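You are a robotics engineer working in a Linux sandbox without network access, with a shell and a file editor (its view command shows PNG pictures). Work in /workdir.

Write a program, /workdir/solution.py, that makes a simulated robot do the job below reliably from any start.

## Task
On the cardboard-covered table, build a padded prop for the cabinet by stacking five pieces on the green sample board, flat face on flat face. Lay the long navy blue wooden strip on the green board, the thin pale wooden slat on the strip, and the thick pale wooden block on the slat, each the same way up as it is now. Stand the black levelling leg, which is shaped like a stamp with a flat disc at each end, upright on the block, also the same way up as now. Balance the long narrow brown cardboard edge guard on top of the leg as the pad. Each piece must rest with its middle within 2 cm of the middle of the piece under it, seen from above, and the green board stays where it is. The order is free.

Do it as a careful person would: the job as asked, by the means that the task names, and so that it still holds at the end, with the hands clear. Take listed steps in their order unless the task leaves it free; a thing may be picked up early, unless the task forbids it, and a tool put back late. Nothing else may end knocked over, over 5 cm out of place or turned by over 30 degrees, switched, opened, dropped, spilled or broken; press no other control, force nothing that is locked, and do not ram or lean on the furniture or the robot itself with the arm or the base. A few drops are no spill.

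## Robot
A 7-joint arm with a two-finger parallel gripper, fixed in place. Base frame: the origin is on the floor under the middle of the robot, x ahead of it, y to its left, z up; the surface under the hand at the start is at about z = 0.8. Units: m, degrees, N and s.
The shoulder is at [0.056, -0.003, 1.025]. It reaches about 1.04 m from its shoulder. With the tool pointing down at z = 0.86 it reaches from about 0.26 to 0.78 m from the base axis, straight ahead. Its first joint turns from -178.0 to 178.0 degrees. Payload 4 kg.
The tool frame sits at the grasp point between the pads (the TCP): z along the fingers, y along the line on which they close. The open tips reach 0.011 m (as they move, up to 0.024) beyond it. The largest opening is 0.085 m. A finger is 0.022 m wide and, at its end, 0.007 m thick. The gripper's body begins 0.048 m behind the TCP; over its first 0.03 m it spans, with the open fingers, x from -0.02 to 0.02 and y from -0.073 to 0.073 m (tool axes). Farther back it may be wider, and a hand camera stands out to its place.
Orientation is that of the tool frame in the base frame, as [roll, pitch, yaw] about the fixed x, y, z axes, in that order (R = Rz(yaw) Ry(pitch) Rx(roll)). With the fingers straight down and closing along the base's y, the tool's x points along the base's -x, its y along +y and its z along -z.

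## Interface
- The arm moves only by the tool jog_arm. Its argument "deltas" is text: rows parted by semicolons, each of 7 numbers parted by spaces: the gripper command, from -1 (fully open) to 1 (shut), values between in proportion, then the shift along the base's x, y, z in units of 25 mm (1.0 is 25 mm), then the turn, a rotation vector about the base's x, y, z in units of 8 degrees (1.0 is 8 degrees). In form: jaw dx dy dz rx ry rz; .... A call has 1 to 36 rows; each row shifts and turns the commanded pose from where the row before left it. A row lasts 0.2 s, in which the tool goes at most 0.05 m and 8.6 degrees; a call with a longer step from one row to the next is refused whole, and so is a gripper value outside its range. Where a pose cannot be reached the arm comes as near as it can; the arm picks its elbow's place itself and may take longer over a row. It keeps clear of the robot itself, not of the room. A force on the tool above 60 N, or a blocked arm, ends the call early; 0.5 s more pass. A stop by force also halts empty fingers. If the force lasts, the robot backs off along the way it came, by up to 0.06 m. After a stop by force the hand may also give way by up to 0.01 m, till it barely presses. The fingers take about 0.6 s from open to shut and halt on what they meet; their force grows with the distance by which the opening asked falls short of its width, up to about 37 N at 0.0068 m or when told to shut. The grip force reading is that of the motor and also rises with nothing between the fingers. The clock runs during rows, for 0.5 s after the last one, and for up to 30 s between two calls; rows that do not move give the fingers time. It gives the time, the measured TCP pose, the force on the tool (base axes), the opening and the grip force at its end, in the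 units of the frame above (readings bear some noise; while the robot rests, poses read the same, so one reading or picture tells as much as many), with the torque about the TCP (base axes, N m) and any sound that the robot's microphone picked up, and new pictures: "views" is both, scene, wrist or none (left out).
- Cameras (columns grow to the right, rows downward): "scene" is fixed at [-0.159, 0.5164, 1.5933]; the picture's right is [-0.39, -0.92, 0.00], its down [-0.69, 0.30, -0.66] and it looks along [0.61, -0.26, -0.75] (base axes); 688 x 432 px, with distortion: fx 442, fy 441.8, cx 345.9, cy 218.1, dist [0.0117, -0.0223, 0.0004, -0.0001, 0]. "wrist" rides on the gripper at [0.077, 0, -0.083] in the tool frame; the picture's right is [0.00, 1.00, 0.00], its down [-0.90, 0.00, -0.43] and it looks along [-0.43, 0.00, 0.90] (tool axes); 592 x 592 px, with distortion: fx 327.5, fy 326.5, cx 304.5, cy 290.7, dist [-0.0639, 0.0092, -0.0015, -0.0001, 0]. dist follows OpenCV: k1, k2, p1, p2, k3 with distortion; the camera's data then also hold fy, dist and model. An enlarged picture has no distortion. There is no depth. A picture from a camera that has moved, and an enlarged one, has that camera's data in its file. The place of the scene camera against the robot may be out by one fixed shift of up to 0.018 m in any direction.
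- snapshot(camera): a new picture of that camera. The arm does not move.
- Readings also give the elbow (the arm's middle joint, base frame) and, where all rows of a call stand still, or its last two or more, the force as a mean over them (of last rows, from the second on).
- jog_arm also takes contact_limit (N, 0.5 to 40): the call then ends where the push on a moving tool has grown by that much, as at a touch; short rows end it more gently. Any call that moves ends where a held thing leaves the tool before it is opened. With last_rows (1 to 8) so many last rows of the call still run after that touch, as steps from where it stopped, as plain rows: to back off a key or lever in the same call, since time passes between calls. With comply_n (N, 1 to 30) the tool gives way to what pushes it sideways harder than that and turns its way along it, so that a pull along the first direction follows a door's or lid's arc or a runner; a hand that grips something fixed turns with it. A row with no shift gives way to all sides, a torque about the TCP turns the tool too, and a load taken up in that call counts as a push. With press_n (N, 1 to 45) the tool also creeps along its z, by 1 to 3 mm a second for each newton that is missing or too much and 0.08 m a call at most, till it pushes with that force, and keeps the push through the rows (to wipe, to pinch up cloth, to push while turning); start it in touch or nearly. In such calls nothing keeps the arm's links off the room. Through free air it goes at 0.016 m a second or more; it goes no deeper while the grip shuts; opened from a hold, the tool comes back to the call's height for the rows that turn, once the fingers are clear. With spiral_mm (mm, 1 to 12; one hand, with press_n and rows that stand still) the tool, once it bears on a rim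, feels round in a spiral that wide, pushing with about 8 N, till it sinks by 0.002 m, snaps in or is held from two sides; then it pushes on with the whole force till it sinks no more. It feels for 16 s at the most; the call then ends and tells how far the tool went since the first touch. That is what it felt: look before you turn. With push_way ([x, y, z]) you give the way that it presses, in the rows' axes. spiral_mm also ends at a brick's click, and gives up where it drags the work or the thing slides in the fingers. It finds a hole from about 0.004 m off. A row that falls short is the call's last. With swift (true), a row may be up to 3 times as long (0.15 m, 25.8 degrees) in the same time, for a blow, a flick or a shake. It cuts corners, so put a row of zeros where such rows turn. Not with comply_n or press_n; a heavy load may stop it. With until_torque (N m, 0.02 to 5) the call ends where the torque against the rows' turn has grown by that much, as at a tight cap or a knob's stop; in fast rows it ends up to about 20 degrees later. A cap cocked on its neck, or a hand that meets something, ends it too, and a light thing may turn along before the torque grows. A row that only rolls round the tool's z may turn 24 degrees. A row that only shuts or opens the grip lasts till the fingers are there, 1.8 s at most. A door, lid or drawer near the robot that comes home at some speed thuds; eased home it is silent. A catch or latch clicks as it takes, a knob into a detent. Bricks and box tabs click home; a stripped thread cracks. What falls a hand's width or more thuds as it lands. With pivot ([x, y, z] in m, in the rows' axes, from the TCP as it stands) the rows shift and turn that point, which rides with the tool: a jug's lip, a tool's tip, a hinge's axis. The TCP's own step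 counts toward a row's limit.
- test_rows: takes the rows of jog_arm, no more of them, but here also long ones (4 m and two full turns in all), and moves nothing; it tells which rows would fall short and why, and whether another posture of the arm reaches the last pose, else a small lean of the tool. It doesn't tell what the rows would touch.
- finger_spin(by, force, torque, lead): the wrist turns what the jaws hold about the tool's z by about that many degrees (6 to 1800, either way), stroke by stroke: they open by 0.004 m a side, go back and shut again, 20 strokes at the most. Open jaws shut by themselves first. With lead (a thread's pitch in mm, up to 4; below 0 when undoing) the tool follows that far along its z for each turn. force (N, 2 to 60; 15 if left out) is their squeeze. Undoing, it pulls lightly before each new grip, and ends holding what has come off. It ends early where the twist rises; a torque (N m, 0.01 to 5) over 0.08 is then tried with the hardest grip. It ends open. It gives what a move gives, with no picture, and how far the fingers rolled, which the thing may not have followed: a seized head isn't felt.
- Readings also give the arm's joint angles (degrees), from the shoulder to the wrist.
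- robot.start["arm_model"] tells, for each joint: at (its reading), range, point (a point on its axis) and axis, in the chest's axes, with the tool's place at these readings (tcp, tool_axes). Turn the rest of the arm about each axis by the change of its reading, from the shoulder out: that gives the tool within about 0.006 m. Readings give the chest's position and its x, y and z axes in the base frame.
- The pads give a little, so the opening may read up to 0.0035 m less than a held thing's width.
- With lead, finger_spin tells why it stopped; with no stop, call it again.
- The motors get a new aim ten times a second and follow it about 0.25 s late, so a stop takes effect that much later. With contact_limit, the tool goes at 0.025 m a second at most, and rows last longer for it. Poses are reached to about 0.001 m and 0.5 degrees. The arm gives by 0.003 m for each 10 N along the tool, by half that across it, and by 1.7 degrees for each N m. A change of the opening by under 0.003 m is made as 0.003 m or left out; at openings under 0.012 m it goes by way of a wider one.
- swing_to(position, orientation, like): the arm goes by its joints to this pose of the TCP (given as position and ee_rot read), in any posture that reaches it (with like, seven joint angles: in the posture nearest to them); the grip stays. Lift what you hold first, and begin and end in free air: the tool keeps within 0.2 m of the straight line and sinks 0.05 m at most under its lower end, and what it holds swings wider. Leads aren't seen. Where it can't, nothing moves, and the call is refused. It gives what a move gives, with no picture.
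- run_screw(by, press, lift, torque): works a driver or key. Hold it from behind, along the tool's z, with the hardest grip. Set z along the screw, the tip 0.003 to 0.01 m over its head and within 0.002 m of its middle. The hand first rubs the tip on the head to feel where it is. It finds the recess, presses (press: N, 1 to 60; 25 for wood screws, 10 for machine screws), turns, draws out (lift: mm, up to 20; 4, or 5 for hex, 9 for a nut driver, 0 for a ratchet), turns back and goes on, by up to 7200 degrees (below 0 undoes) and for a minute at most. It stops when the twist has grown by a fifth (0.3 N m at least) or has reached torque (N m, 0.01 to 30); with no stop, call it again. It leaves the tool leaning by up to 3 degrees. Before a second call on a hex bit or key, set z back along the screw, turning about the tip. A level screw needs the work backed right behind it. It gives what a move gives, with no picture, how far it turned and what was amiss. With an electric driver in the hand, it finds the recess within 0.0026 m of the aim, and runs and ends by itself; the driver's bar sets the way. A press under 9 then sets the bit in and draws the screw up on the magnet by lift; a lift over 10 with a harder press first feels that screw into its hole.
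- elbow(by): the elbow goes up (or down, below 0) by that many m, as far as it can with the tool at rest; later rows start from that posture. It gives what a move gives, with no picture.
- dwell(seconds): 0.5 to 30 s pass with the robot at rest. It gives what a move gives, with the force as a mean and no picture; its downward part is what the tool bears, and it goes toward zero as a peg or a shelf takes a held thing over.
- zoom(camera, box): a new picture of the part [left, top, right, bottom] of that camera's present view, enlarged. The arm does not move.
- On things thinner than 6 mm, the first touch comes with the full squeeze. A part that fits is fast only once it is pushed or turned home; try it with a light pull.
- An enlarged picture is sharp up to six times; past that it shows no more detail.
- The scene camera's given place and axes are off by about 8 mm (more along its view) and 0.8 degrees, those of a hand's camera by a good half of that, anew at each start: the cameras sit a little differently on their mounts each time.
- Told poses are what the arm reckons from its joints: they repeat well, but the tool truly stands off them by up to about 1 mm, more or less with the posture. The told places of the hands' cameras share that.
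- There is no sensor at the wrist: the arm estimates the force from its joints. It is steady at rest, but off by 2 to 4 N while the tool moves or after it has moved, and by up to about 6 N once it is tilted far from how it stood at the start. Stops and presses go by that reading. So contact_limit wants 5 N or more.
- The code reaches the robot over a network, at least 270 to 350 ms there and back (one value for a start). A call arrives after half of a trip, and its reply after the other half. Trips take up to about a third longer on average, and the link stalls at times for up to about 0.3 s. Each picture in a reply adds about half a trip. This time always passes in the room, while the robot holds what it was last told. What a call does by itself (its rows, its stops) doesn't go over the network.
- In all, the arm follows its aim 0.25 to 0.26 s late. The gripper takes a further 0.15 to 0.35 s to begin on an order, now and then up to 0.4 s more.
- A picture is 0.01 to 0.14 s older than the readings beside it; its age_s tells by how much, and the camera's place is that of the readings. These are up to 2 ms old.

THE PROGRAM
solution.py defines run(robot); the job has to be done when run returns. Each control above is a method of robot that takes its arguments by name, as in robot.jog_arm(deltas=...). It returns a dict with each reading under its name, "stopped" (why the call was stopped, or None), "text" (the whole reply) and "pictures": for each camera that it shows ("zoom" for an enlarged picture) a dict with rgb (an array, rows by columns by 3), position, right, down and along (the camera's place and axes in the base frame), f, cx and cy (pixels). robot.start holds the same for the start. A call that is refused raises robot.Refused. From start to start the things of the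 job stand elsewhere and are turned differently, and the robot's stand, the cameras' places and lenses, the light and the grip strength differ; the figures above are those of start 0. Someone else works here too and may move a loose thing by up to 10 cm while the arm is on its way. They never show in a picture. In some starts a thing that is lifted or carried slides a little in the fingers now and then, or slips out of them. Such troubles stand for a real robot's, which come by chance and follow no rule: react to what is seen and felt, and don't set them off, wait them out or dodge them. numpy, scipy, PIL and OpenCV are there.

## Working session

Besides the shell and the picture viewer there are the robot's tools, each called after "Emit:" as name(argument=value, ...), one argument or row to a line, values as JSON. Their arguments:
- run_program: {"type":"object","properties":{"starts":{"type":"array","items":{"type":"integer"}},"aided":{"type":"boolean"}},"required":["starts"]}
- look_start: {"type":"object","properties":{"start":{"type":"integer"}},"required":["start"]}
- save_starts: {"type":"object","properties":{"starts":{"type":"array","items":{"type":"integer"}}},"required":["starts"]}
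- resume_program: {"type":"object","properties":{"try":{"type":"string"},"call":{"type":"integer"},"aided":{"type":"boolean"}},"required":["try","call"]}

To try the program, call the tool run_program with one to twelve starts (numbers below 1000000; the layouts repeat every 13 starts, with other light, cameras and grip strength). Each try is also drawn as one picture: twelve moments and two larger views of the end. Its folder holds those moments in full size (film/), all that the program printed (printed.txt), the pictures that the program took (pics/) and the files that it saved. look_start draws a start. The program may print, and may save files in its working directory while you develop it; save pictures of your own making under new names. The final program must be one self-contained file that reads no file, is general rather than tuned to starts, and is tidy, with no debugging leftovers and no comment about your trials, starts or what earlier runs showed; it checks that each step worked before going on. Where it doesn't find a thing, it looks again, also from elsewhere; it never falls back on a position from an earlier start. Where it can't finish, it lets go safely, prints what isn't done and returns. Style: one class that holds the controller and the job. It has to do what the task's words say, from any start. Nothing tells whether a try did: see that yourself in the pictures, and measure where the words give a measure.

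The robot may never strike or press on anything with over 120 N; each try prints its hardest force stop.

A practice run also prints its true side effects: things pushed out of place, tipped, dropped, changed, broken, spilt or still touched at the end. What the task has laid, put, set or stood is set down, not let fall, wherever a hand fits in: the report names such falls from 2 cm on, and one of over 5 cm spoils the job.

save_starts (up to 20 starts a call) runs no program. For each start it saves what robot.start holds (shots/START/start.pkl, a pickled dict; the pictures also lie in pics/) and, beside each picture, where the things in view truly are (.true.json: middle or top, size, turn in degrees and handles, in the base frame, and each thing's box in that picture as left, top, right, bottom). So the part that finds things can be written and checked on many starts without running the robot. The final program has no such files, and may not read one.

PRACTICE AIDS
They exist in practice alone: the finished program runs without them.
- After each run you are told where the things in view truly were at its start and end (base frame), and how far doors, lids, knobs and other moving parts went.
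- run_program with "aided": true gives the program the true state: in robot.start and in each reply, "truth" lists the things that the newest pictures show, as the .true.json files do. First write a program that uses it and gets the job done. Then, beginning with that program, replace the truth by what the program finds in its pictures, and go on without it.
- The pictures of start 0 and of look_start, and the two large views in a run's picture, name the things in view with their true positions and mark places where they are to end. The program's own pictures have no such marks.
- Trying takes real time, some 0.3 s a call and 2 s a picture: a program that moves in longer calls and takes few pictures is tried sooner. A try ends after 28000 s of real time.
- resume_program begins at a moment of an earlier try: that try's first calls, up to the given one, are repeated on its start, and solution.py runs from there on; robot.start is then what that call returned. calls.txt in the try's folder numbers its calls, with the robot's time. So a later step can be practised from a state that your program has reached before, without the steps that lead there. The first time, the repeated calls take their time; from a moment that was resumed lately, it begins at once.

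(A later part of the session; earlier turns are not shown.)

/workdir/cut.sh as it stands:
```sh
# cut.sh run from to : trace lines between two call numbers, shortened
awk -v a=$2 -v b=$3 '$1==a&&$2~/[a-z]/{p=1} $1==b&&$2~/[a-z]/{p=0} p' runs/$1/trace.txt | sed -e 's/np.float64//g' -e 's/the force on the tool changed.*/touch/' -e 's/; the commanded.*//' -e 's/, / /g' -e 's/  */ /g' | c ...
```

Emit:
run_program(
  starts=[0,1,2,3,4,5,6,7,8,9,10,11],
  aided=true,
)

```text
start 0: the program ran to its end; ended at 312 s after 105 calls; force stops 0; side effects: none; picture: runs/013_start0/film.png
truly, at the start (base frame, m): filler offcut middle [0.561, 0.241, 0.809], turned -45.0 degrees; sage finish sample middle [0.397, 0.165, 0.806], turned 38.0 degrees; face frame rail middle [0.194, 0.456, 0.809], turned 45.0 degrees; corner block middle [0.537, 0.113, 0.83], turned -45.0 degrees; levelling leg middle [0.593, 0.54, 0.855], turned -126.0 degrees; cardboard edge guard middle [0.4, 0.435, 0.813], turned -77.0 degrees; compact drill direction switch middle [0.492, -0.252, 0.951], slid to 0.0 (shut 0.0, open 0.008); compact drill middle [0.462, -0.287, 0.93], turned -135.0 degrees
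truly, at the end (base frame, m): filler offcut middle [0.399, 0.165, 0.821], turned -52.0 degrees; sage finish sample middle [0.397, 0.165, 0.806], turned 38.0 degrees; face frame rail middle [0.399, 0.166, 0.84], turned 38.0 degrees; corner block middle [0.4, 0.166, 0.88], turned -52.0 degrees; levelling leg middle [0.401, 0.167, 0.961], turned 45.0 degrees; cardboard edge guard middle [0.401, 0.167, 1.025], turned -82.0 degrees; compact drill direction switch middle [0.492, -0.252, 0.951], slid to 0.0 (shut 0.0, open 0.008); compact drill middle [0.462, -0.287, 0.93], turned -135.0 degrees; compact drill trigger middle [0.478, -0.272, 0.94], slid to -0.0 (shut 0.0, open 0.008)
truly, parts that move: compact drill direction switch slides from 0 (shut) to 8 (open) mm: 0 at the start, 0 to 0 on the way, 0 at the end; near hanging rail screw slides from 0 (shut) to 8 (open) mm: 0 at the start, 0 to 0 on the way, 0 at the end; impact driver trigger slides from 0 (shut) to 8 (open) mm: -0 at the start, -0 to -0 on the way, -0 at the end; impact driver direction switch slides from 0 (shut) to 8 (open) mm: 0 at the start, 0 to 0 on the way, 0 at the end; compact drill trigger slides from 0 (shut) to 8 (open) mm: -0 at the start, -0 to -0 on the way, -0 at the end
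SABOTAGE 0 leg mid 0.5
65 Looking again: the leg slipped out of the fingers.
105 The prop is built.
calls 106 real 976 gaps [2, 1, 1, 1, 1]

start 1: the program ran to its end; ended at 462 s after 154 calls; force stops 0; side effects: levelling leg tipped; picture: runs/013_start1/film.png
truly, at the start (base frame, m): filler offcut middle [0.63, 0.299, 0.809], turned -45.0 degrees; sage finish sample middle [0.344, 0.287, 0.806], turned -154.0 degrees; face frame rail middle [0.23, 0.492, 0.809], turned 45.0 degrees; corner block middle [0.57, 0.181, 0.83], turned -45.0 degrees; levelling leg middle [0.53, 0.666, 0.855], turned -33.0 degrees; cardboard edge guard middle [0.435, 0.47, 0.813], turned -77.0 degrees; compact drill direction switch middle [0.528, -0.216, 0.951], slid to 0.0 (shut 0.0, open 0.008); compact drill middle [0.498, -0.252, 0.93], turned -135.0 degrees; impact driver trigger middle [0.749, 0.057, 0.832], slid to -0.0 (shut 0.0, open 0.008); compact drill trigger middle [0.513, -0.236, 0.94], slid to -0.0 (shut 0.0, open 0.008); impact driver direction switch middle [0.754, 0.031, 0.835], slid to 0.0 (shut 0.0, open 0.008)
truly, at the end (base frame, m): filler offcut middle [0.344, 0.288, 0.821], turned -64.0 degrees; sage finish sample middle [0.344, 0.287, 0.806], turned -154.0 degrees; face frame rail middle [0.344, 0.289, 0.84], turned 27.0 degrees; corner block middle [0.344, 0.288, 0.88], turned -63.0 degrees; levelling leg middle [0.466, 0.719, 0.833], turned 148.0 degrees; cardboard edge guard middle [0.435, 0.47, 0.813], turned -77.0 degrees
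truly, parts that move: compact drill direction switch slides from 0 (shut) to 8 (open) mm: 0 at the start, 0 to 0 on the way, 0 at the end; impact driver trigger slides from 0 (shut) to 8 (open) mm: -0 at the start, -0 to -0 on the way, -0 at the end; compact drill trigger slides from 0 (shut) to 8 (open) mm: -0 at the start, -0 to -0 on the way, -0 at the end; impact driver direction switch slides from 0 (shut) to 8 (open) mm: 0 at the start, 0 to 0 on the way, 0 at the end; near hanging rail screw slides from 0 (shut) to 8 (open) mm: 0 at the start, 0 to 0 on the way, 0 at the end
SABOTAGE 1 leg tip 0.05
72 Looking again: the leg slipped out of the fingers.
87 Looking again: there is no clear way to move the leg.
91 Looking again: there is no clear way to move the leg.
95 Looking again: there is no clear way to move the leg.
99 Looking again: there is no clear way to move the leg.
107 Looking again: the block is not where it was.
113 Looking again: there is no clear way to move the leg.
117 Looking again: there is no clear way to move the leg.
121 Looking again: there is no clear way to move the leg.
125 Looking again: there is no clear way to move the leg.
129 Looking again: there is no clear way to move the leg.
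133 Looking again: there is no clear way to move the leg.
137 Looking again: there is no clear way to move the leg.
141 Looking again: there is no clear way to move the leg.
145 Looking again: there is no clear way to move the leg.
149 Looking again: there is no clear way to move the leg.
153 Looking again: there is no clear way to move the leg.
153 Not done: the leg is not on the block; the guard is not on the leg.
calls 154 real 1415 gaps [4, 4, 2, 448, 251]

start 2: the program ran to its end; ended at 437 s after 162 calls; force stops 0; side effects: levelling leg tipped; levelling leg was dropped, not set down; picture: runs/013_start2/film.png
truly, at the start (base frame, m): filler offcut middle [0.633, 0.258, 0.809], turned -45.0 degrees; sage finish sample middle [0.472, 0.086, 0.806], turned -38.0 degrees; face frame rail middle [0.23, 0.421, 0.809], turned 45.0 degrees; corner block middle [0.613, 0.155, 0.83], turned -45.0 degrees; levelling leg middle [0.604, 0.499, 0.855], turned 137.0 degrees; cardboard edge guard middle [0.435, 0.4, 0.813], turned -77.0 degrees; small hardware box middle [0.196, 0.618, 0.849], turned -63.0 degrees
truly, at the end (base frame, m): filler offcut middle [0.472, 0.085, 0.821], turned -128.0 degrees; sage finish sample middle [0.472, 0.086, 0.806], turned -38.0 degrees; face frame rail middle [0.472, 0.085, 0.84], turned -39.0 degrees; corner block middle [0.471, 0.084, 0.88], turned -129.0 degrees; levelling leg middle [0.574, 0.579, 0.836], turned 49.0 degrees; cardboard edge guard middle [0.435, 0.4, 0.813], turned -77.0 degrees
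truly, parts that move: near hanging rail screw slides from 0 (shut) to 8 (open) mm: 0 at the start, 0 to 0 on the way, 0 at the end; impact driver trigger slides from 0 (shut) to 8 (open) mm: -0 at the start, -0 to -0 on the way, -0 at the end; impact driver direction switch slides from 0 (shut) to 8 (open) mm: 0 at the start, 0 to 0 on the way, 0 at the end; compact drill direction switch slides from 0 (shut) to 8 (open) mm: 0 at the start, 0 to 0 on the way, 0 at the end
SABOTAGE 2 leg lift 0.1
park block
86 Looking again: the leg slipped out of the fingers.
100 Looking again: there is no clear way to move the leg.
104 Looking again: there is no clear way to move the leg.
108 Looking again: there is no clear way to move the leg.
112 Looking again: there is no clear way to move the leg.
116 Looking again: there is no clear way to move the leg.
120 Looking again: there is no clear way to move the leg.
124 Looking again: there is no clear way to move the leg.
128 Looking again: there is no clear way to move the leg.
132 Looking again: there is no clear way to move the leg.
136 Looking again: there is no clear way to move the leg.
140 Looking again: there is no clear way to move the leg.
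144 Looking again: there is no clear way to move the leg.
145 Looking again: the arm fell short of its aim.
146 Looking again: the arm fell short of its aim.
147 Looking again: the arm fell short of its aim.
147 Not done: the leg is not on the block; the guard is not on the leg.
calls 148 real 1464 gaps [2, 4, 4, 503, 227]

start 3: the program ran to its end; ended at 553 s after 208 calls; force stops 0; side effects: sage finish sample was pushed out of place; picture: runs/013_start3/film.png
truly, at the start (base frame, m): filler offcut middle [0.574, 0.362, 0.809], turned -45.0 degrees; sage finish sample middle [0.436, 0.254, 0.806], turned 127.0 degrees; face frame rail middle [0.194, 0.527, 0.809], turned 45.0 degrees; corner block middle [0.537, 0.184, 0.83], turned -45.0 degrees; levelling leg middle [0.496, 0.662, 0.855], turned 155.0 degrees; cardboard edge guard middle [0.399, 0.506, 0.813], turned -77.0 degrees; small hardware box middle [0.16, 0.724, 0.849], turned -63.0 degrees
truly, at the end (base frame, m): filler offcut middle [0.229, 0.492, 0.821], turned 29.0 degrees; sage finish sample middle [0.227, 0.493, 0.806], turned 120.0 degrees; face frame rail middle [0.22, 0.487, 0.84], turned 120.0 degrees; corner block middle [0.222, 0.488, 0.88], turned -150.0 degrees; levelling leg middle [0.225, 0.488, 0.961], turned -162.0 degrees; cardboard edge guard middle [0.226, 0.488, 1.025], turned -76.0 degrees
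truly, parts that move: compact drill direction switch slides from 0 (shut) to 8 (open) mm: 0 at the start, 0 to 0 on the way, 0 at the end; compact drill trigger slides from 0 (shut) to 8 (open) mm: -0 at the start, -0 to -0 on the way, -0 at the end; impact driver direction switch slides from 0 (shut) to 8 (open) mm: 0 at the start, 0 to 0 on the way, 0 at the end; impact driver trigger slides from 0 (shut) to 8 (open) mm: -0 at the start, -0 to -0 on the way, -0 at the end
SABOTAGE 3 block tip 0.05
park block
34 Looking again: the block does not lie as it was put.
park block
park strip
park strip
200 The prop is built.
calls 201 real 1721 gaps [2, 10, 2, 3, 0]

start 4: the program ran to its end; ended at 347 s after 125 calls; force stops 0; side effects: none; picture: runs/013_start4/film.png
truly, at the start (base frame, m): filler offcut middle [0.614, 0.272, 0.809], turned -45.0 degrees; sage finish sample middle [0.34, 0.213, 0.806], turned 128.0 degrees; face frame rail middle [0.194, 0.456, 0.809], turned 45.0 degrees; corner block middle [0.496, 0.261, 0.83], turned -45.0 degrees; levelling leg middle [0.587, 0.514, 0.855], turned 42.0 degrees; cardboard edge guard middle [0.399, 0.435, 0.813], turned -77.0 degrees; compact drill direction switch middle [0.492, -0.252, 0.951], slid to 0.0 (shut 0.0, open 0.008); compact drill middle [0.463, -0.287, 0.93], turned -135.0 degrees; impact driver trigger middle [0.714, 0.022, 0.832], slid to -0.0 (shut 0.0, open 0.008); impact driver direction switch middle [0.719, -0.004, 0.835], slid to 0.0 (shut 0.0, open 0.008); impact driver middle [0.711, 0.045, 0.832], turned 125.0 degrees; compact drill trigger middle [0.478, -0.271, 0.94], slid to -0.0 (shut 0.0, open 0.008); battery pack middle [0.495, -0.254, 0.822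], turned -135.0 degrees; battery pack middle [0.825, 0.07, 0.833], turned 125.0 degrees
truly, at the end (base frame, m): filler offcut middle [0.341, 0.214, 0.821], turned 38.0 degrees; sage finish sample middle [0.34, 0.213, 0.806], turned 128.0 degrees; face frame rail middle [0.341, 0.216, 0.84], turned 128.0 degrees; corner block middle [0.341, 0.216, 0.88], turned 39.0 degrees; levelling leg middle [0.339, 0.217, 0.961], turned 126.0 degrees; cardboard edge guard middle [0.34, 0.219, 1.025], turned -81.0 degrees
truly, parts that move: compact drill direction switch slides from 0 (shut) to 8 (open) mm: 0 at the start, 0 to 0 on the way, 0 at the end; impact driver trigger slides from 0 (shut) to 8 (open) mm: -0 at the start, -0 to -0 on the way, -0 at the end; impact driver direction switch slides from 0 (shut) to 8 (open) mm: 0 at the start, 0 to 0 on the way, 0 at the end; compact drill trigger slides from 0 (shut) to 8 (open) mm: -0 at the start, -0 to -0 on the way, -0 at the end
SABOTAGE 4 block mid 0.6
park block
27 replan block
99 Looking again: the guard is not where it was.
124 The prop is built.
calls 125 real 1111 gaps [3, 1, 1, 1, 1]

start 5: the program ran to its end; ended at 499 s after 177 calls; force stops 0; side effects: card edge was dropped, not set down; picture: runs/013_start5/film.png
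truly, at the start (base frame, m): filler offcut middle [0.629, 0.335, 0.809], turned -45.0 degrees; sage finish sample middle [0.326, 0.302, 0.806], turned 25.0 degrees; face frame rail middle [0.23, 0.492, 0.809], turned 45.0 degrees; corner block middle [0.527, 0.123, 0.83], turned -45.0 degrees; levelling leg middle [0.593, 0.574, 0.855], turned 151.0 degrees; cardboard edge guard middle [0.435, 0.47, 0.813], turned -77.0 degrees
truly, at the end (base frame, m): filler offcut middle [0.326, 0.302, 0.821], turned -66.0 degrees; sage finish sample middle [0.326, 0.302, 0.806], turned 25.0 degrees; face frame rail middle [0.327, 0.303, 0.84], turned 24.0 degrees; corner block middle [0.328, 0.303, 0.88], turned -51.0 degrees; levelling leg middle [0.328, 0.303, 0.961], turned -140.0 degrees; cardboard edge guard middle [0.385, 0.385, 0.813], turned -74.0 degrees
truly, parts that move: compact drill direction switch slides from 0 (shut) to 8 (open) mm: 0 at the start, 0 to 0 on the way, 0 at the end; impact driver direction switch slides from 0 (shut) to 8 (open) mm: 0 at the start, 0 to 0 on the way, 0 at the end; impact driver trigger slides from 0 (shut) to 8 (open) mm: -0 at the start, -0 to -0 on the way, -0 at the end; compact drill trigger slides from 0 (shut) to 8 (open) mm: -0 at the start, -0 to -0 on the way, -0 at the end
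SABOTAGE 5 guard mid 0.5
55 Looking again: the block slipped out of the fingers.
118 Looking again: the guard slipped out of the fingers.
125 Looking again: there is no clear way to move the guard.
129 Looking again: there is no clear way to move the guard.
133 Looking again: there is no clear way to move the guard.
137 Looking again: there is no clear way to move the guard.
141 Looking again: there is no clear way to move the guard.
145 Looking again: there is no clear way to move the guard.
149 Looking again: there is no clear way to move the guard.
153 Looking again: there is no clear way to move the guard.
157 Looking again: there is no clear way to move the guard.
161 Looking again: there is no clear way to move the guard.
165 Looking again: there is no clear way to move the guard.
169 Looking again: there is no clear way to move the guard.
173 Looking again: there is no clear way to move the guard.
173 Not done: the guard is not on the leg.
calls 174 real 1614 gaps [2, 3, 2, 1, 97]

start 6: the program ran to its end; ended at 395 s after 137 calls; force stops 0; side effects: none; picture: runs/013_start6/film.png
truly, at the start (base frame, m): filler offcut middle [0.76, 0.053, 0.809], turned -45.0 degrees; sage finish sample middle [0.571, -0.074, 0.806], turned -60.0 degrees; face frame rail middle [0.336, 0.244, 0.809], turned 45.0 degrees; corner block middle [0.7, -0.004, 0.83], turned -45.0 degrees; levelling leg middle [0.618, 0.4, 0.855], turned 179.0 degrees; cardboard edge guard middle [0.541, 0.223, 0.813], turned -77.0 degrees; small hardware box middle [0.302, 0.441, 0.849], turned -63.0 degrees; small hardware box middle [0.471, 0.491, 0.847], turned -23.0 degrees
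truly, at the end (base frame, m): filler offcut middle [0.572, -0.075, 0.821], turned 30.0 degrees; sage finish sample middle [0.571, -0.074, 0.806], turned -60.0 degrees; face frame rail middle [0.572, -0.075, 0.84], turned 120.0 degrees; corner block middle [0.573, -0.075, 0.88], turned 31.0 degrees; levelling leg middle [0.573, -0.074, 0.961], turned -156.0 degrees; cardboard edge guard middle [0.573, -0.075, 1.025], turned -73.0 degrees; compact drill direction switch middle [0.634, -0.464, 0.951], slid to 0.0 (shut 0.0, open 0.008); compact drill middle [0.604, -0.499, 0.93], turned -135.0 degrees; compact drill trigger middle [0.62, -0.483, 0.94], slid to -0.0 (shut 0.0, open 0.008)
truly, parts that move: compact drill direction switch slides from 0 (shut) to 8 (open) mm: 0 at the start, 0 to 0 on the way, 0 at the end; compact drill trigger slides from 0 (shut) to 8 (open) mm: -0 at the start, -0 to -0 on the way, -0 at the end; impact driver trigger slides from 0 (shut) to 8 (open) mm: -0 at the start, -0 to -0 on the way, -0 at the end; impact driver direction switch slides from 0 (shut) to 8 (open) mm: 0 at the start, 0 to 0 on the way, 0 at the end
SABOTAGE 6 leg mid 0.7
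park block
84 Looking again: the leg slipped out of the fingers.
137 The prop is built.
calls 138 real 1262 gaps [3, 1, 0, 1, 1]

start 7: the program ran to its end; ended at 324 s after 114 calls; force stops 0; side effects: none; picture: runs/013_start7/film.png
truly, at the start (base frame, m): filler offcut middle [0.588, 0.276, 0.809], turned -45.0 degrees; sage finish sample middle [0.312, 0.292, 0.806], turned 132.0 degrees; face frame rail middle [0.194, 0.456, 0.809], turned 45.0 degrees; corner block middle [0.538, 0.172, 0.83], turned -45.0 degrees; levelling leg middle [0.511, 0.593, 0.855], turned -19.0 degrees; cardboard edge guard middle [0.399, 0.435, 0.813], turned -77.0 degrees
truly, at the end (base frame, m): filler offcut middle [0.313, 0.293, 0.821], turned -94.0 degrees; sage finish sample middle [0.312, 0.292, 0.806], turned 132.0 degrees; face frame rail middle [0.313, 0.294, 0.84], turned -3.0 degrees; corner block middle [0.312, 0.294, 0.88], turned -93.0 degrees; levelling leg middle [0.313, 0.296, 0.961], turned 23.0 degrees; cardboard edge guard middle [0.312, 0.294, 1.025], turned -78.0 degrees
truly, parts that move: impact driver trigger slides from 0 (shut) to 8 (open) mm: -0 at the start, -0 to -0 on the way, -0 at the end; impact driver direction switch slides from 0 (shut) to 8 (open) mm: 0 at the start, 0 to 0 on the way, 0 at the end; compact drill direction switch slides from 0 (shut) to 8 (open) mm: 0 at the start, 0 to 0 on the way, 0 at the end
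SABOTAGE 7 strip mid 0.6
19 Looking again: the strip slipped out of the fingers.
75 Looking again: the leg is not where it was.
114 The prop is built.
calls 115 real 1065 gaps [1, 2, 2, 3, 2]

start 8: the program ran to its end; ended at 333 s after 104 calls; force stops 0; side effects: none; picture: runs/013_start8/film.png
truly, at the start (base frame, m): filler offcut middle [0.619, 0.336, 0.809], turned -45.0 degrees; sage finish sample middle [0.327, 0.296, 0.806], turned -47.0 degrees; face frame rail middle [0.194, 0.527, 0.809], turned 45.0 degrees; corner block middle [0.453, 0.173, 0.83], turned -45.0 degrees; levelling leg middle [0.586, 0.603, 0.855], turned 167.0 degrees; cardboard edge guard middle [0.399, 0.506, 0.813], turned -77.0 degrees
truly, at the end (base frame, m): filler offcut middle [0.328, 0.296, 0.821], turned 42.0 degrees; sage finish sample middle [0.327, 0.296, 0.806], turned -47.0 degrees; face frame rail middle [0.287, 0.376, 0.809], turned 122.0 degrees; corner block middle [0.453, 0.173, 0.83], turned -45.0 degrees; levelling leg middle [0.586, 0.603, 0.855], turned 167.0 degrees; cardboard edge guard middle [0.399, 0.506, 0.813], turned -77.0 degrees; compact drill direction switch middle [0.492, -0.181, 0.951], slid to 0.0 (shut 0.0, open 0.008); compact drill middle [0.463, -0.216, 0.93], turned -135.0 degrees; compact drill trigger middle [0.478, -0.201, 0.94], slid to -0.0 (shut 0.0, open 0.008); battery pack middle [0.495, -0.184, 0.822], turned -135.0 degrees; impact driver direction switch middle [0.719, 0.066, 0.835], slid to 0.0 (shut 0.0, open 0.008); impact driver trigger middle [0.714, 0.092, 0.832], slid to -0.0 (shut 0.0, open 0.008); impact driver middle [0.711, 0.116, 0.832], turned 125.0 degrees
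truly, parts that move: compact drill direction switch slides from 0 (shut) to 8 (open) mm: 0 at the start, 0 to 0 on the way, 0 at the end; impact driver trigger slides from 0 (shut) to 8 (open) mm: -0 at the start, -0 to -0 on the way, -0 at the end; impact driver direction switch slides from 0 (shut) to 8 (open) mm: 0 at the start, 0 to 0 on the way, 0 at the end; compact drill trigger slides from 0 (shut) to 8 (open) mm: -0 at the start, -0 to -0 on the way, -0 at the end
SABOTAGE 8 slat mid 0.7
35 Looking again: the slat slipped out of the fingers.
43 Looking again: there is no clear way to move the slat.
47 Looking again: there is no clear way to move the slat.
51 Looking again: there is no clear way to move the slat.
55 Looking again: there is no clear way to move the slat.
59 Looking again: there is no clear way to move the slat.
63 Looking again: there is no clear way to move the slat.
67 Looking again: there is no clear way to move the slat.
71 Looking again: there is no clear way to move the slat.
75 Looking again: there is no clear way to move the slat.
100 Stopping: not found: board.
100 Not done: the strip is not on the board; the slat is not on the strip; the block is not on the slat; the leg is not on the block; the guard is not on the leg.
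calls 101 real 1046 gaps [92, 264, 451, 211]

start 9: the program ran to its end; ended at 359 s after 122 calls; force stops 0; side effects: none; picture: runs/013_start9/film.png
truly, at the start (base frame, m): filler offcut middle [0.619, 0.265, 0.809], turned -45.0 degrees; sage finish sample middle [0.359, 0.209, 0.806], turned 96.0 degrees; face frame rail middle [0.194, 0.456, 0.809], turned 45.0 degrees; corner block middle [0.486, 0.135, 0.83], turned -45.0 degrees; levelling leg middle [0.48, 0.616, 0.855], turned -164.0 degrees; cardboard edge guard middle [0.418, 0.393, 0.813], turned -77.0 degrees; small hardware box middle [0.16, 0.653, 0.849], turned -63.0 degrees
truly, at the end (base frame, m): filler offcut middle [0.361, 0.21, 0.821], turned -84.0 degrees; sage finish sample middle [0.359, 0.209, 0.806], turned 96.0 degrees; face frame rail middle [0.36, 0.21, 0.84], turned 6.0 degrees; corner block middle [0.361, 0.21, 0.88], turned -85.0 degrees; levelling leg middle [0.361, 0.21, 0.961], turned -122.0 degrees; cardboard edge guard middle [0.361, 0.211, 1.025], turned -85.0 degrees; compact drill direction switch middle [0.492, -0.252, 0.951], slid to 0.0 (shut 0.0, open 0.008); compact drill middle [0.463, -0.287, 0.93], turned -135.0 degrees
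truly, parts that move: impact driver trigger slides from 0 (shut) to 8 (open) mm: -0 at the start, -0 to -0 on the way, -0 at the end; impact driver direction switch slides from 0 (shut) to 8 (open) mm: 0 at the start, 0 to 0 on the way, 0 at the end; near hanging rail screw slides from 0 (shut) to 8 (open) mm: 0 at the start, 0 to 0 on the way, 0 at the end; compact drill direction switch slides from 0 (shut) to 8 (open) mm: 0 at the start, 0 to 0 on the way, 0 at the end
SABOTAGE 9 leg mid 0.3
63 Looking again: the leg is not where it was.
82 Looking again: the leg slipped out of the fingers.
121 The prop is built.
calls 122 real 1110 gaps [1, 0, 0, 1, 1]

start 10: the program ran to its end; ended at 3 s after 2 calls; force stops 0; side effects: none; picture: runs/013_start10/film.png
truly, at the start (base frame, m): filler offcut middle [0.605, 0.36, 0.809], turned -45.0 degrees; sage finish sample middle [0.387, 0.257, 0.806], turned 120.0 degrees; face frame rail middle [0.194, 0.527, 0.809], turned 45.0 degrees; corner block middle [0.498, 0.168, 0.83], turned -45.0 degrees; levelling leg middle [0.479, 0.646, 0.855], turned 158.0 degrees; cardboard edge guard middle [0.424, 0.497, 0.813], turned -77.0 degrees
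truly, at the end (base frame, m): filler offcut middle [0.605, 0.36, 0.809], turned -45.0 degrees; sage finish sample middle [0.387, 0.257, 0.806], turned 120.0 degrees; face frame rail middle [0.194, 0.527, 0.809], turned 45.0 degrees; corner block middle [0.498, 0.168, 0.83], turned -45.0 degrees; levelling leg middle [0.479, 0.646, 0.855], turned 158.0 degrees; cardboard edge guard middle [0.424, 0.497, 0.813], turned -77.0 degrees
SABOTAGE 10 guard mid 0.8
2 Stopping: the arm was stopped: stopped in row 2: the arm was blocked (arm near the robot's body); the commanded pose is now the measured one.
2 Not done: the strip is not on the board; the slat is not on the strip; the block is not on the slat; the leg is not on the block; the guard is not on the leg.
calls 3 real 7 gaps []

start 11: the program ran to its end; ended at 355 s after 135 calls; force stops 0; side effects: none; picture: runs/013_start11/film.png
truly, at the start (base frame, m): filler offcut middle [0.654, 0.301, 0.809], turned -45.0 degrees; sage finish sample middle [0.377, 0.269, 0.806], turned -10.0 degrees; face frame rail middle [0.23, 0.492, 0.809], turned 45.0 degrees; corner block middle [0.617, 0.214, 0.83], turned -45.0 degrees; levelling leg middle [0.555, 0.592, 0.855], turned 166.0 degrees; cardboard edge guard middle [0.473, 0.446, 0.813], turned -77.0 degrees
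truly, at the end (base frame, m): filler offcut middle [0.379, 0.268, 0.821], turned -100.0 degrees; sage finish sample middle [0.377, 0.269, 0.806], turned -10.0 degrees; face frame rail middle [0.379, 0.268, 0.84], turned -10.0 degrees; corner block middle [0.379, 0.267, 0.88], turned -100.0 degrees; levelling leg middle [0.378, 0.267, 0.961], turned -104.0 degrees; cardboard edge guard middle [0.378, 0.268, 1.025], turned -70.0 degrees; compact drill direction switch middle [0.529, -0.219, 0.951], slid to 0.0 (shut 0.0, open 0.008)
truly, parts that move: compact drill direction switch slides from 0 (shut) to 8 (open) mm: 0 at the start, 0 to 0 on the way, 0 at the end; impact driver direction switch slides from 0 (shut) to 8 (open) mm: 0 at the start, 0 to 0 on the way, 0 at the end; impact driver trigger slides from 0 (shut) to 8 (open) mm: -0 at the start, -0 to -0 on the way, -0 at the end
SABOTAGE 11 block mid 0.8
park block
19 replan block
80 Looking again: the leg slipped out of the fingers.
110 Looking again: the guard slipped out of the fingers.
135 The prop is built.
calls 136 real 1116 gaps [1, 1, 1, 0, 1]
```

```bash
cd /workdir && cat runs/013_start10/trace.txt | cut -c1-220; echo; sh cut.sh 013_start3 12 50 | cut -c1-170
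```

```text
0 start 0.0 [0.1055, 0.3616, 1.1208] [179.9, 0.1, 180.0] J [82, 7, 0, 85, 0, 88, 97] F [0.0, 0.0, 0.0] 0.0853 0.1  PIC
1 survey/sweep/tour/swing 1.3 [0.1125, 0.3645, 1.1226] [179.7, 0.4, -178.7] J [82, 7, 0, 85, 0, 88, 99] F [-0.2, -0.2, 0.8] 0.0853 0.1 the arm was blocked (arm near the robot's body); the commanded pose is now the measur
2 survey/sweep/tour/swing/move 2.5 [0.1135, 0.3651, 1.1233] [179.7, 0.4, -178.0] J [81, 7, 0, 84, 0, 88, 100] F [0.7, -1.7, 0.1] 0.0853 0.0 stopped in row 2: the arm was blocked (arm near the robot's body); the commanded
PRINT Stopping: the arm was stopped: stopped in row 2: the arm was blocked (arm near the robot's body); the commanded pose is now the measured one.
PRINT Not done: the strip is not on the board; the slat is not on the strip; the block is not on the slat; the leg is not on the block; the guard is not on the leg.

12 survey/sweep/tour 52.2 [0.2104 0.4768 1.2002] [179.7 -21.9 72.7] J [78 10 7 71 -2 77 1] F [-0.2 0.9 1.2] 0.0851 0.0 PIC
13 survey/sweep/tour 55.2 [0.3981 0.3693 1.2197] [-179.8 -24.8 47.6] J [60 8 17 71 -4 76 3] F [0.4 2.3 -0.3] 0.0851 0.1 PIC
14 survey/sweep/tour 58.2 [0.5219 0.1912 1.1999] [-180.0 -22.3 22.5] J [46 10 31 72 -8 77 6] F [-2.3 0.9 1.5] 0.0851 0.0 PIC
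15 survey/sweep/tour 63.1 [0.4681 0.2122 1.1806] [179.9 -10.0 -62.6] J [58 24 44 56 -7 104 -81] F [-2.3 1.6 -0.4] 0.0851 0.1 PIC
 fit6 leg m0.98/0.99 s132/133 at [0.4972 0.6615 0.8542] tilt 0.1 moved [-0.3 -0.8 0.2] err [ 1.2 -0.5 -0.8] 0
 fit6 block m0.96/0.96 s105/109 at [0.5378 0.1836 0.8297] tilt 0.1 moved [-0.3 -0.1 -0.2] err [ 0.8 -0.4 -0.3] 0
 fit6 guard m0.91/0.93 s90/91 at [0.4004 0.5054 0.8116] tilt 0.0 moved [ 0.2 -0.6 -0. ] err [ 1.4 -0.6 -1.4] 0
 fit6 slat m0.99/0.99 s132/133 at [0.1953 0.5264 0.8087] tilt 0.5 moved [-0.2 0.1 -0.8] err [ 1.3 -0.6 -0.3] 90
 fit6 strip m0.95/0.97 s191/200 at [0.5754 0.3621 0.808 ] tilt 0.1 moved [-0. -0.2 -0.6] err [ 1.4 0.1 -1. ] 0
 fit6 board m0.95/0.96 s242/254 at [0.4375 0.2534 0.8053] tilt 0.1 moved [ 0.1 -0.3 -0. ] err [ 1.5 -0.6 -0.7] 0
PLAN strip: block(r0.51 yaw-66 lean0 > r0.44 yaw-120 lean-0 z0.800 up0.05 c0.0/0.8)
16 pick/swing 74.1 [0.4987 0.1688 1.1398] [179.9 -0.1 -45.1] J [21 22 1 62 0 96 -66] F [-0.6 -1.3 1.6] 0.0851 0.1 
17 pick/set_opening 75.7 [0.4987 0.1689 1.1399] [179.9 -0.1 -44.6] J [21 22 1 62 0 96 -65] F [-0.1 -2.0 1.4] 0.07 0.1 
18 pick/move 78.3 [0.5371 0.1837 0.9481] [-179.7 0.1 -45.0] J [21 32 1 82 -1 66 -65] F [-1.8 1.3 0.6] 0.07 0.0 PIC
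 fit1 block m0.98/1.00 s27/27 at [0.5371 0.1837 0.8292] tilt 0.2 moved [-0.7 0.1 -0.4] err [ 0.1 -0.3 -0.8] 0
19 pick/move 79.7 [0.5372 0.1834 0.9232] [-179.9 -0.3 -45.0] J [22 33 1 84 0 63 -66] F [-1.3 1.2 0.6] 0.07 0.1 PIC
 fit1 block m0.98/1.00 s27/27 at [0.5369 0.1836 0.8288] tilt 0.2 moved [-0.2 -0.1 -0.4] err [-0.1 -0.4 -1.2] 0
20 pick/move 81.3 [0.5363 0.1837 0.8868] [-180.0 -0.3 -44.5] J [22 36 1 87 0 57 -65] F [-0.5 0.2 0.4] 0.07 0.0 PIC
 fit1 block m0.98/1.00 s25/25 at [0.5369 0.184 0.8286] tilt 0.2 moved [ 0. 0.4 -0.2] err [-0.1 0. -1.4] 0
21 pick/move 82.9 [0.5364 0.1836 0.8873] [-179.7 0.1 -45.0] J [21 36 1 87 -1 57 -65] F [0.3 0.2 -1.0] 0.07 0.1 
22 pick 86.2 [0.5367 0.1842 0.8468] [-179.9 -0.3 -45.1] J [22 39 1 90 -1 51 -66] F [-1.3 1.1 2.1] 0.07 0.0 
23 pick/set_opening 88.5 [0.5368 0.1843 0.8471] [-179.9 -0.4 -45.1] J [22 39 1 90 -1 51 -66] F [-1.1 1.4 2.2] 0.0441 22.6 PIC
24 carry/move 92.3 [0.5368 0.1841 0.8966] [180.0 -60.2 -45.2] J [78 52 42 102 41 46 -126] F [0.1 1.7 1.4] 0.0441 22.4 
25 carry 94.3 [0.537 0.184 0.8964] [-179.9 -60.1 -45.2] J [78 52 41 102 41 46 -126] F [0.1 1.7 2.5] 0.0851 0.2 
26 carry/carry/move 96.1 [0.5369 0.184 0.8989] [-180.0 -60.1 -45.2] J [78 52 42 102 41 46 -126] F [-0.9 2.0 2.8] 0.0441 22.8 PIC
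 held15 False block m0.00/0.00 s0/19 at [0.5482 0.1726 0.8898] tilt 59.9 moved [0. 0. 0.] err [ 22.2 -22.4 44.8] 90
27 carry/carry/move 100.0 [0.2838 0.3794 0.8991] [-180.0 -0.6 -60.6] J [70 27 14 101 -8 53 -113] F [0.4 -0.4 0.6] 0.0441 22.5 PIC
 held15 False block m0.06/0.21 s2/20 at [0.284 0.3791 0.8806] tilt 0.4 moved [0. 0. 0.] err [ 21. -37.9 22.6] 69
28 lower/move 101.5 [0.2831 0.3795 0.8746] [180.0 0.0 -60.5] J [69 29 14 103 -9 49 -112] F [1.5 0.0 2.8] 0.0441 22.0 
29 lower 104.9 [0.2834 0.3795 0.8554] [179.8 0.1 -60.8] J [68 31 13 104 -10 46 -111] F [-0.1 1.0 1.4] 0.0441 22.4 stopped in row 13: touch
30 lower/move 106.2 [0.2829 0.38 0.8624] [179.7 -0.2 -60.8] J [69 31 14 103 -9 48 -112] F [0.5 0.4 -0.7] 0.0441 22.7 PIC
 held15 False block m0.00/0.03 s0/23 at [0.2829 0.3798 0.8439] tilt 0.2 moved [0. 0. 0.] err [ 22.9 -41.2 -10.1] 26
31 lower/move 107.7 [0.283 0.3788 0.8633] [-179.8 -0.4 -60.8] J [69 30 14 104 -9 47 -112] F [0.4 0.4 -1.0] 0.0441 22.8 
32 lower 110.2 [0.2842 0.3791 0.8551] [179.9 0.2 -60.2] J [68 31 13 104 -10 46 -110] F [-1.0 0.1 0.5] 0.0441 22.4 stopped in row 9: touch
33 let_go/set_opening 111.9 [0.2842 0.3792 0.855] [179.7 -0.2 -60.7] J [68 31 13 104 -9 46 -111] F [-0.6 0.9 0.1] 0.0703 0.1 
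34 move 113.7 [0.2841 0.3798 0.9559] [179.7 -0.2 -60.7] J [70 23 15 95 -6 63 -114] F [-0.2 1.3 -0.9] 0.0703 0.0 PIC
 fit1 block m0.00/0.30 s0/28 at [0.283 0.379 0.8302] tilt 0.0 moved [-0.4 -0.2 -0.3] err [ 17. -30. 0.2] 0
PRINT Looking again: the block does not lie as it was put.
35 clear_hand 116.1 [0.2833 0.3805 1.0255] [179.7 -0.2 -60.7] J [70 20 15 87 -5 75 -115] F [-2.2 1.0 -1.0] 0.0703 0.1 
36 take_stock/tour/swing/rise 118.1 [0.2837 0.3807 1.1397] [-179.8 0.0 -60.8] J [70 18 15 69 -4 94 -116] F [-1.0 0.1 0.1] 0.0703 0.1 
REFUSED take_stock/tour/swing it found no way there; nothing moved
REFUSED take_stock/tour/swing it found no way there; nothing moved
REFUSED take_stock/tour/swing it found no way there; nothing moved
REFUSED take_stock/tour/swing it found no way there; nothing moved
37 take_stock/tour/swing 125.5 [0.1448 0.4622 1.1402] [179.8 -0.2 59.4] J [77 22 -4 62 2 96 -21] F [-0.6 0.3 -0.1] 0.0703 0.2 
38 take_stock/tour/swing/move 130.1 [0.1267 0.3641 1.1898] [-179.7 -15.2 59.8] J [2 14 -101 83 23 88 -40] F [-0.9 0.8 0.3] 0.0703 0.1 
39 take_stock/tour 131.5 [0.1267 0.3642 1.1898] [179.9 -15.4 59.4] J [2 13 -101 83 23 88 -41] F [-0.9 1.3 0.9] 0.0851 0.0 PIC
40 take_stock/tour 133.8 [0.2475 0.3185 1.1904] [179.8 -15.0 60.0] J [-14 25 -110 83 32 92 -31] F [-2.3 0.5 0.1] 0.0851 0.1 PIC
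41 take_stock/tour 136.3 [0.3455 0.2358 1.19] [-179.9 -15.4 59.4] J [-28 35 -117 83 39 97 -20] F [-0.5 1.8 -0.5] 0.0851 0.0 PIC
 fit3 leg m0.00/0.00 s0/0 at [0.4972 0.6615 0.8542] tilt 0.1 moved [0. 0. 0.] err [ 1.2 -0.5 -0.8] 0
 fit3 block m0.02/0.49 s2/85 at [0.2758 0.3933 0.8305] tilt 0.1 moved [-7.5 14.1 0.1] err [ 9.8 -15.7 0.5] 0
 fit3 guard m0.97/1.00 s45/46 at [0.4002 0.505 0.8134] tilt 0.2 moved [-0.2 -0.4 1.9] err [ 1.2 -1. 0.4] 0
 fit3 slat m0.01/0.36 s1/81 at [0.1933 0.5302 0.8101] tilt 0.5 moved [-2. 3.8 1.4] err [ 30.3 -51.8 1.1] 90
 fit3 strip m0.96/0.97 s91/93 at [0.575 0.3619 0.8094] tilt 0.1 moved [-0.5 -0.2 1.4] err [ 1. -0.1 0.4] 0
 fit3 board m0.00/0.00 s0/136 at [0.4375 0.2534 0.8053] tilt 0.1 moved [0. 0. 0.] err [ 209.5 -238.6 -0.7] 0
 fit3 board m0.00/0.00 s0/136 at [0.4375 0.2534 0.8053] tilt 0.1 moved [0. 0. 0.] err [ 209.5 -238.6 -0.7] 0
 fit3 board m0.69/0.81 s115/140 at [0.2297 0.4914 0.806 ] tilt 0.0 moved [ 0.1 -0.2 -2.4] err [ 1.7 -0.6 0. ] 0
 fit3 board m0.32/0.42 s46/141 at [0.2077 0.479 0.8107] tilt 0.0 moved [ 6.1 -0.6 2.3] err [-20.3 -13. 4.7] 0
 fit3 board m0.34/0.40 s41/120 at [0.2108 0.4977 0.8139] tilt 0.0 moved [ 5.2 -13.9 5.5] err [-17.2 5.7 7.9] 0
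 fit3 board m0.00/0.00 s0/136 at [0.4375 0.2534 0.8053] tilt 0.1 moved [0. 0. 0.] err [ 209.5 -238.6 -0.7] 0
 fit3 board m0.71/0.83 s118/141 at [0.2292 0.4921 0.8085] tilt 7.1 moved [-0.4 0.5 0. ] err [1.2 0.1 2.5] 0
 fit3 board m0.34/0.44 s48/141 at [0.2075 0.4786 0.8154] tilt 3.4 moved [ 5.9 -1. 6.9] err [-20.5 -13.4 9.4] 0
 fit3 board m0.49/0.53 s59/121 at [0.2153 0.4904 0.822 ] tilt 37.2 moved [ 9.7 -21.2 13.6] err [-12.7 -1.6 16. ] 0
 fit3 slat m0.02/0.49 s1/36 at [0.1939 0.5291 0.8101] tilt 0.5 moved [-1.4 2.8 1.4] err [ 30.9 -52.9 1.1] 90
 fit3 slat m0.92/0.95 s31/34 at [0.1653 0.5795 0.8108] tilt 0.1 moved [ 3.7 -4.1 -1.2] err [ 2.3 -2.5 1.8] 90
 fit3 slat m0.92/0.95 s31/34 at [0.1653 0.5794 0.8108] tilt 0.1 moved [-12.3 23.9 -1.1] err [ 2.3 -2.6 1.8] 90
 fit3 slat m0.02/0.58 s2/70 at [0.1571 0.5939 0.8117] tilt 0.0 moved [ 7.5 -17.7 -0.2] err [-5.9 11.9 2.7] 90
 fit3 block m0.02/0.49 s2/85 at [0.2758 0.3933 0.8305] tilt 0.1 moved [-7.5 14.1 0.1] err [ 9.8 -15.7 0.5] 0
 fit3 block m0.99/1.00 s80/80 at [0.2674 0.4086 0.8304] tilt 0.1 moved [-2.3 1. -2. ] err [ 1.4 -0.4 0.4] 0
 fit3 block m0.40/0.55 s6/15 at [ 0.4974 -0.0874 0.8325] tilt 0.0 moved [ 15.7 -19. 0.1] err [ 231.4 -496.4 2.5] 0
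 fit3 block m0.15/0.60 s1/10 at [ 0.5672 -0.1571 0.8326] tilt 0.0 moved [ 5.6 -20.7 0.2] err [ 301.2 -566.1 2.6] 0
PLAN strip: block(r0.46 yaw-124 lean0 > r0.41 yaw-120 lean0 z0.800 up0.03 c0.0/0.3)
42 pick/swing 144.6 [0.2672 0.409 1.1397] [180.0 -0.2 -60.7] J [62 20 -1 64 0 96 -124] F [1.2 0.4 -0.2] 0.0851 0.1 
43 pick/set_opening 146.2 [0.2672 0.409 1.1399] [180.0 -0.2 -60.7] J [62 20 -1 64 0 96 -124] F [1.2 0.4 -0.2] 0.0703 0.1 
44 pick/move 148.9 [0.2671 0.4077 0.9483] [179.9 0.2 -60.7] J [62 25 -1 93 0 62 -124] F [-1.9 0.7 -0.3] 0.0703 0.2 PIC
 fit1 block m0.98/1.00 s27/27 at [0.2666 0.4087 0.8297] tilt 0.0 moved [-0.8 0.1 -0.8] err [ 0.6 -0.3 -0.3] 0
45 pick/move 150.3 [0.2663 0.4086 0.9242] [179.9 0.2 -61.2] J [62 27 -1 95 0 58 -125] F [-1.0 0.6 -1.4] 0.0703 0.1 PIC
 fit1 block m0.98/1.00 s27/27 at [0.2662 0.4087 0.8291] tilt 0.1 moved [-0.4 -0. -0.6] err [ 0.2 -0.3 -0.9] 0
46 pick/move 151.9 [0.2666 0.4093 0.8873] [179.9 -0.2 -61.2] J [63 30 -1 98 1 52 -125] F [-0.3 0.4 0.2] 0.0703 0.1 PIC
 fit1 block m0.98/1.00 s25/25 at [0.2661 0.4091 0.8289] tilt 0.1 moved [-0.1 0.4 -0.2] err [ 0.1 0.1 -1.1] 0
47 pick/move 153.3 [0.2667 0.4093 0.8876] [179.9 -0.2 -61.2] J [63 30 -1 98 1 52 -125] F [-0.3 0.5 0.1] 0.0703 0.0 
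48 pick 156.5 [0.2651 0.4096 0.8468] [179.9 -0.2 -61.2] J [63 34 0 100 1 46 -125] F [-0.1 0.9 0.8] 0.0703 0.0 
49 pick/set_opening 158.8 [0.2653 0.4097 0.8472] [179.9 -0.2 -61.2] J [63 34 0 100 1 46 -125] F [-0.8 0.9 0.9] 0.0441 23.0 PIC
```

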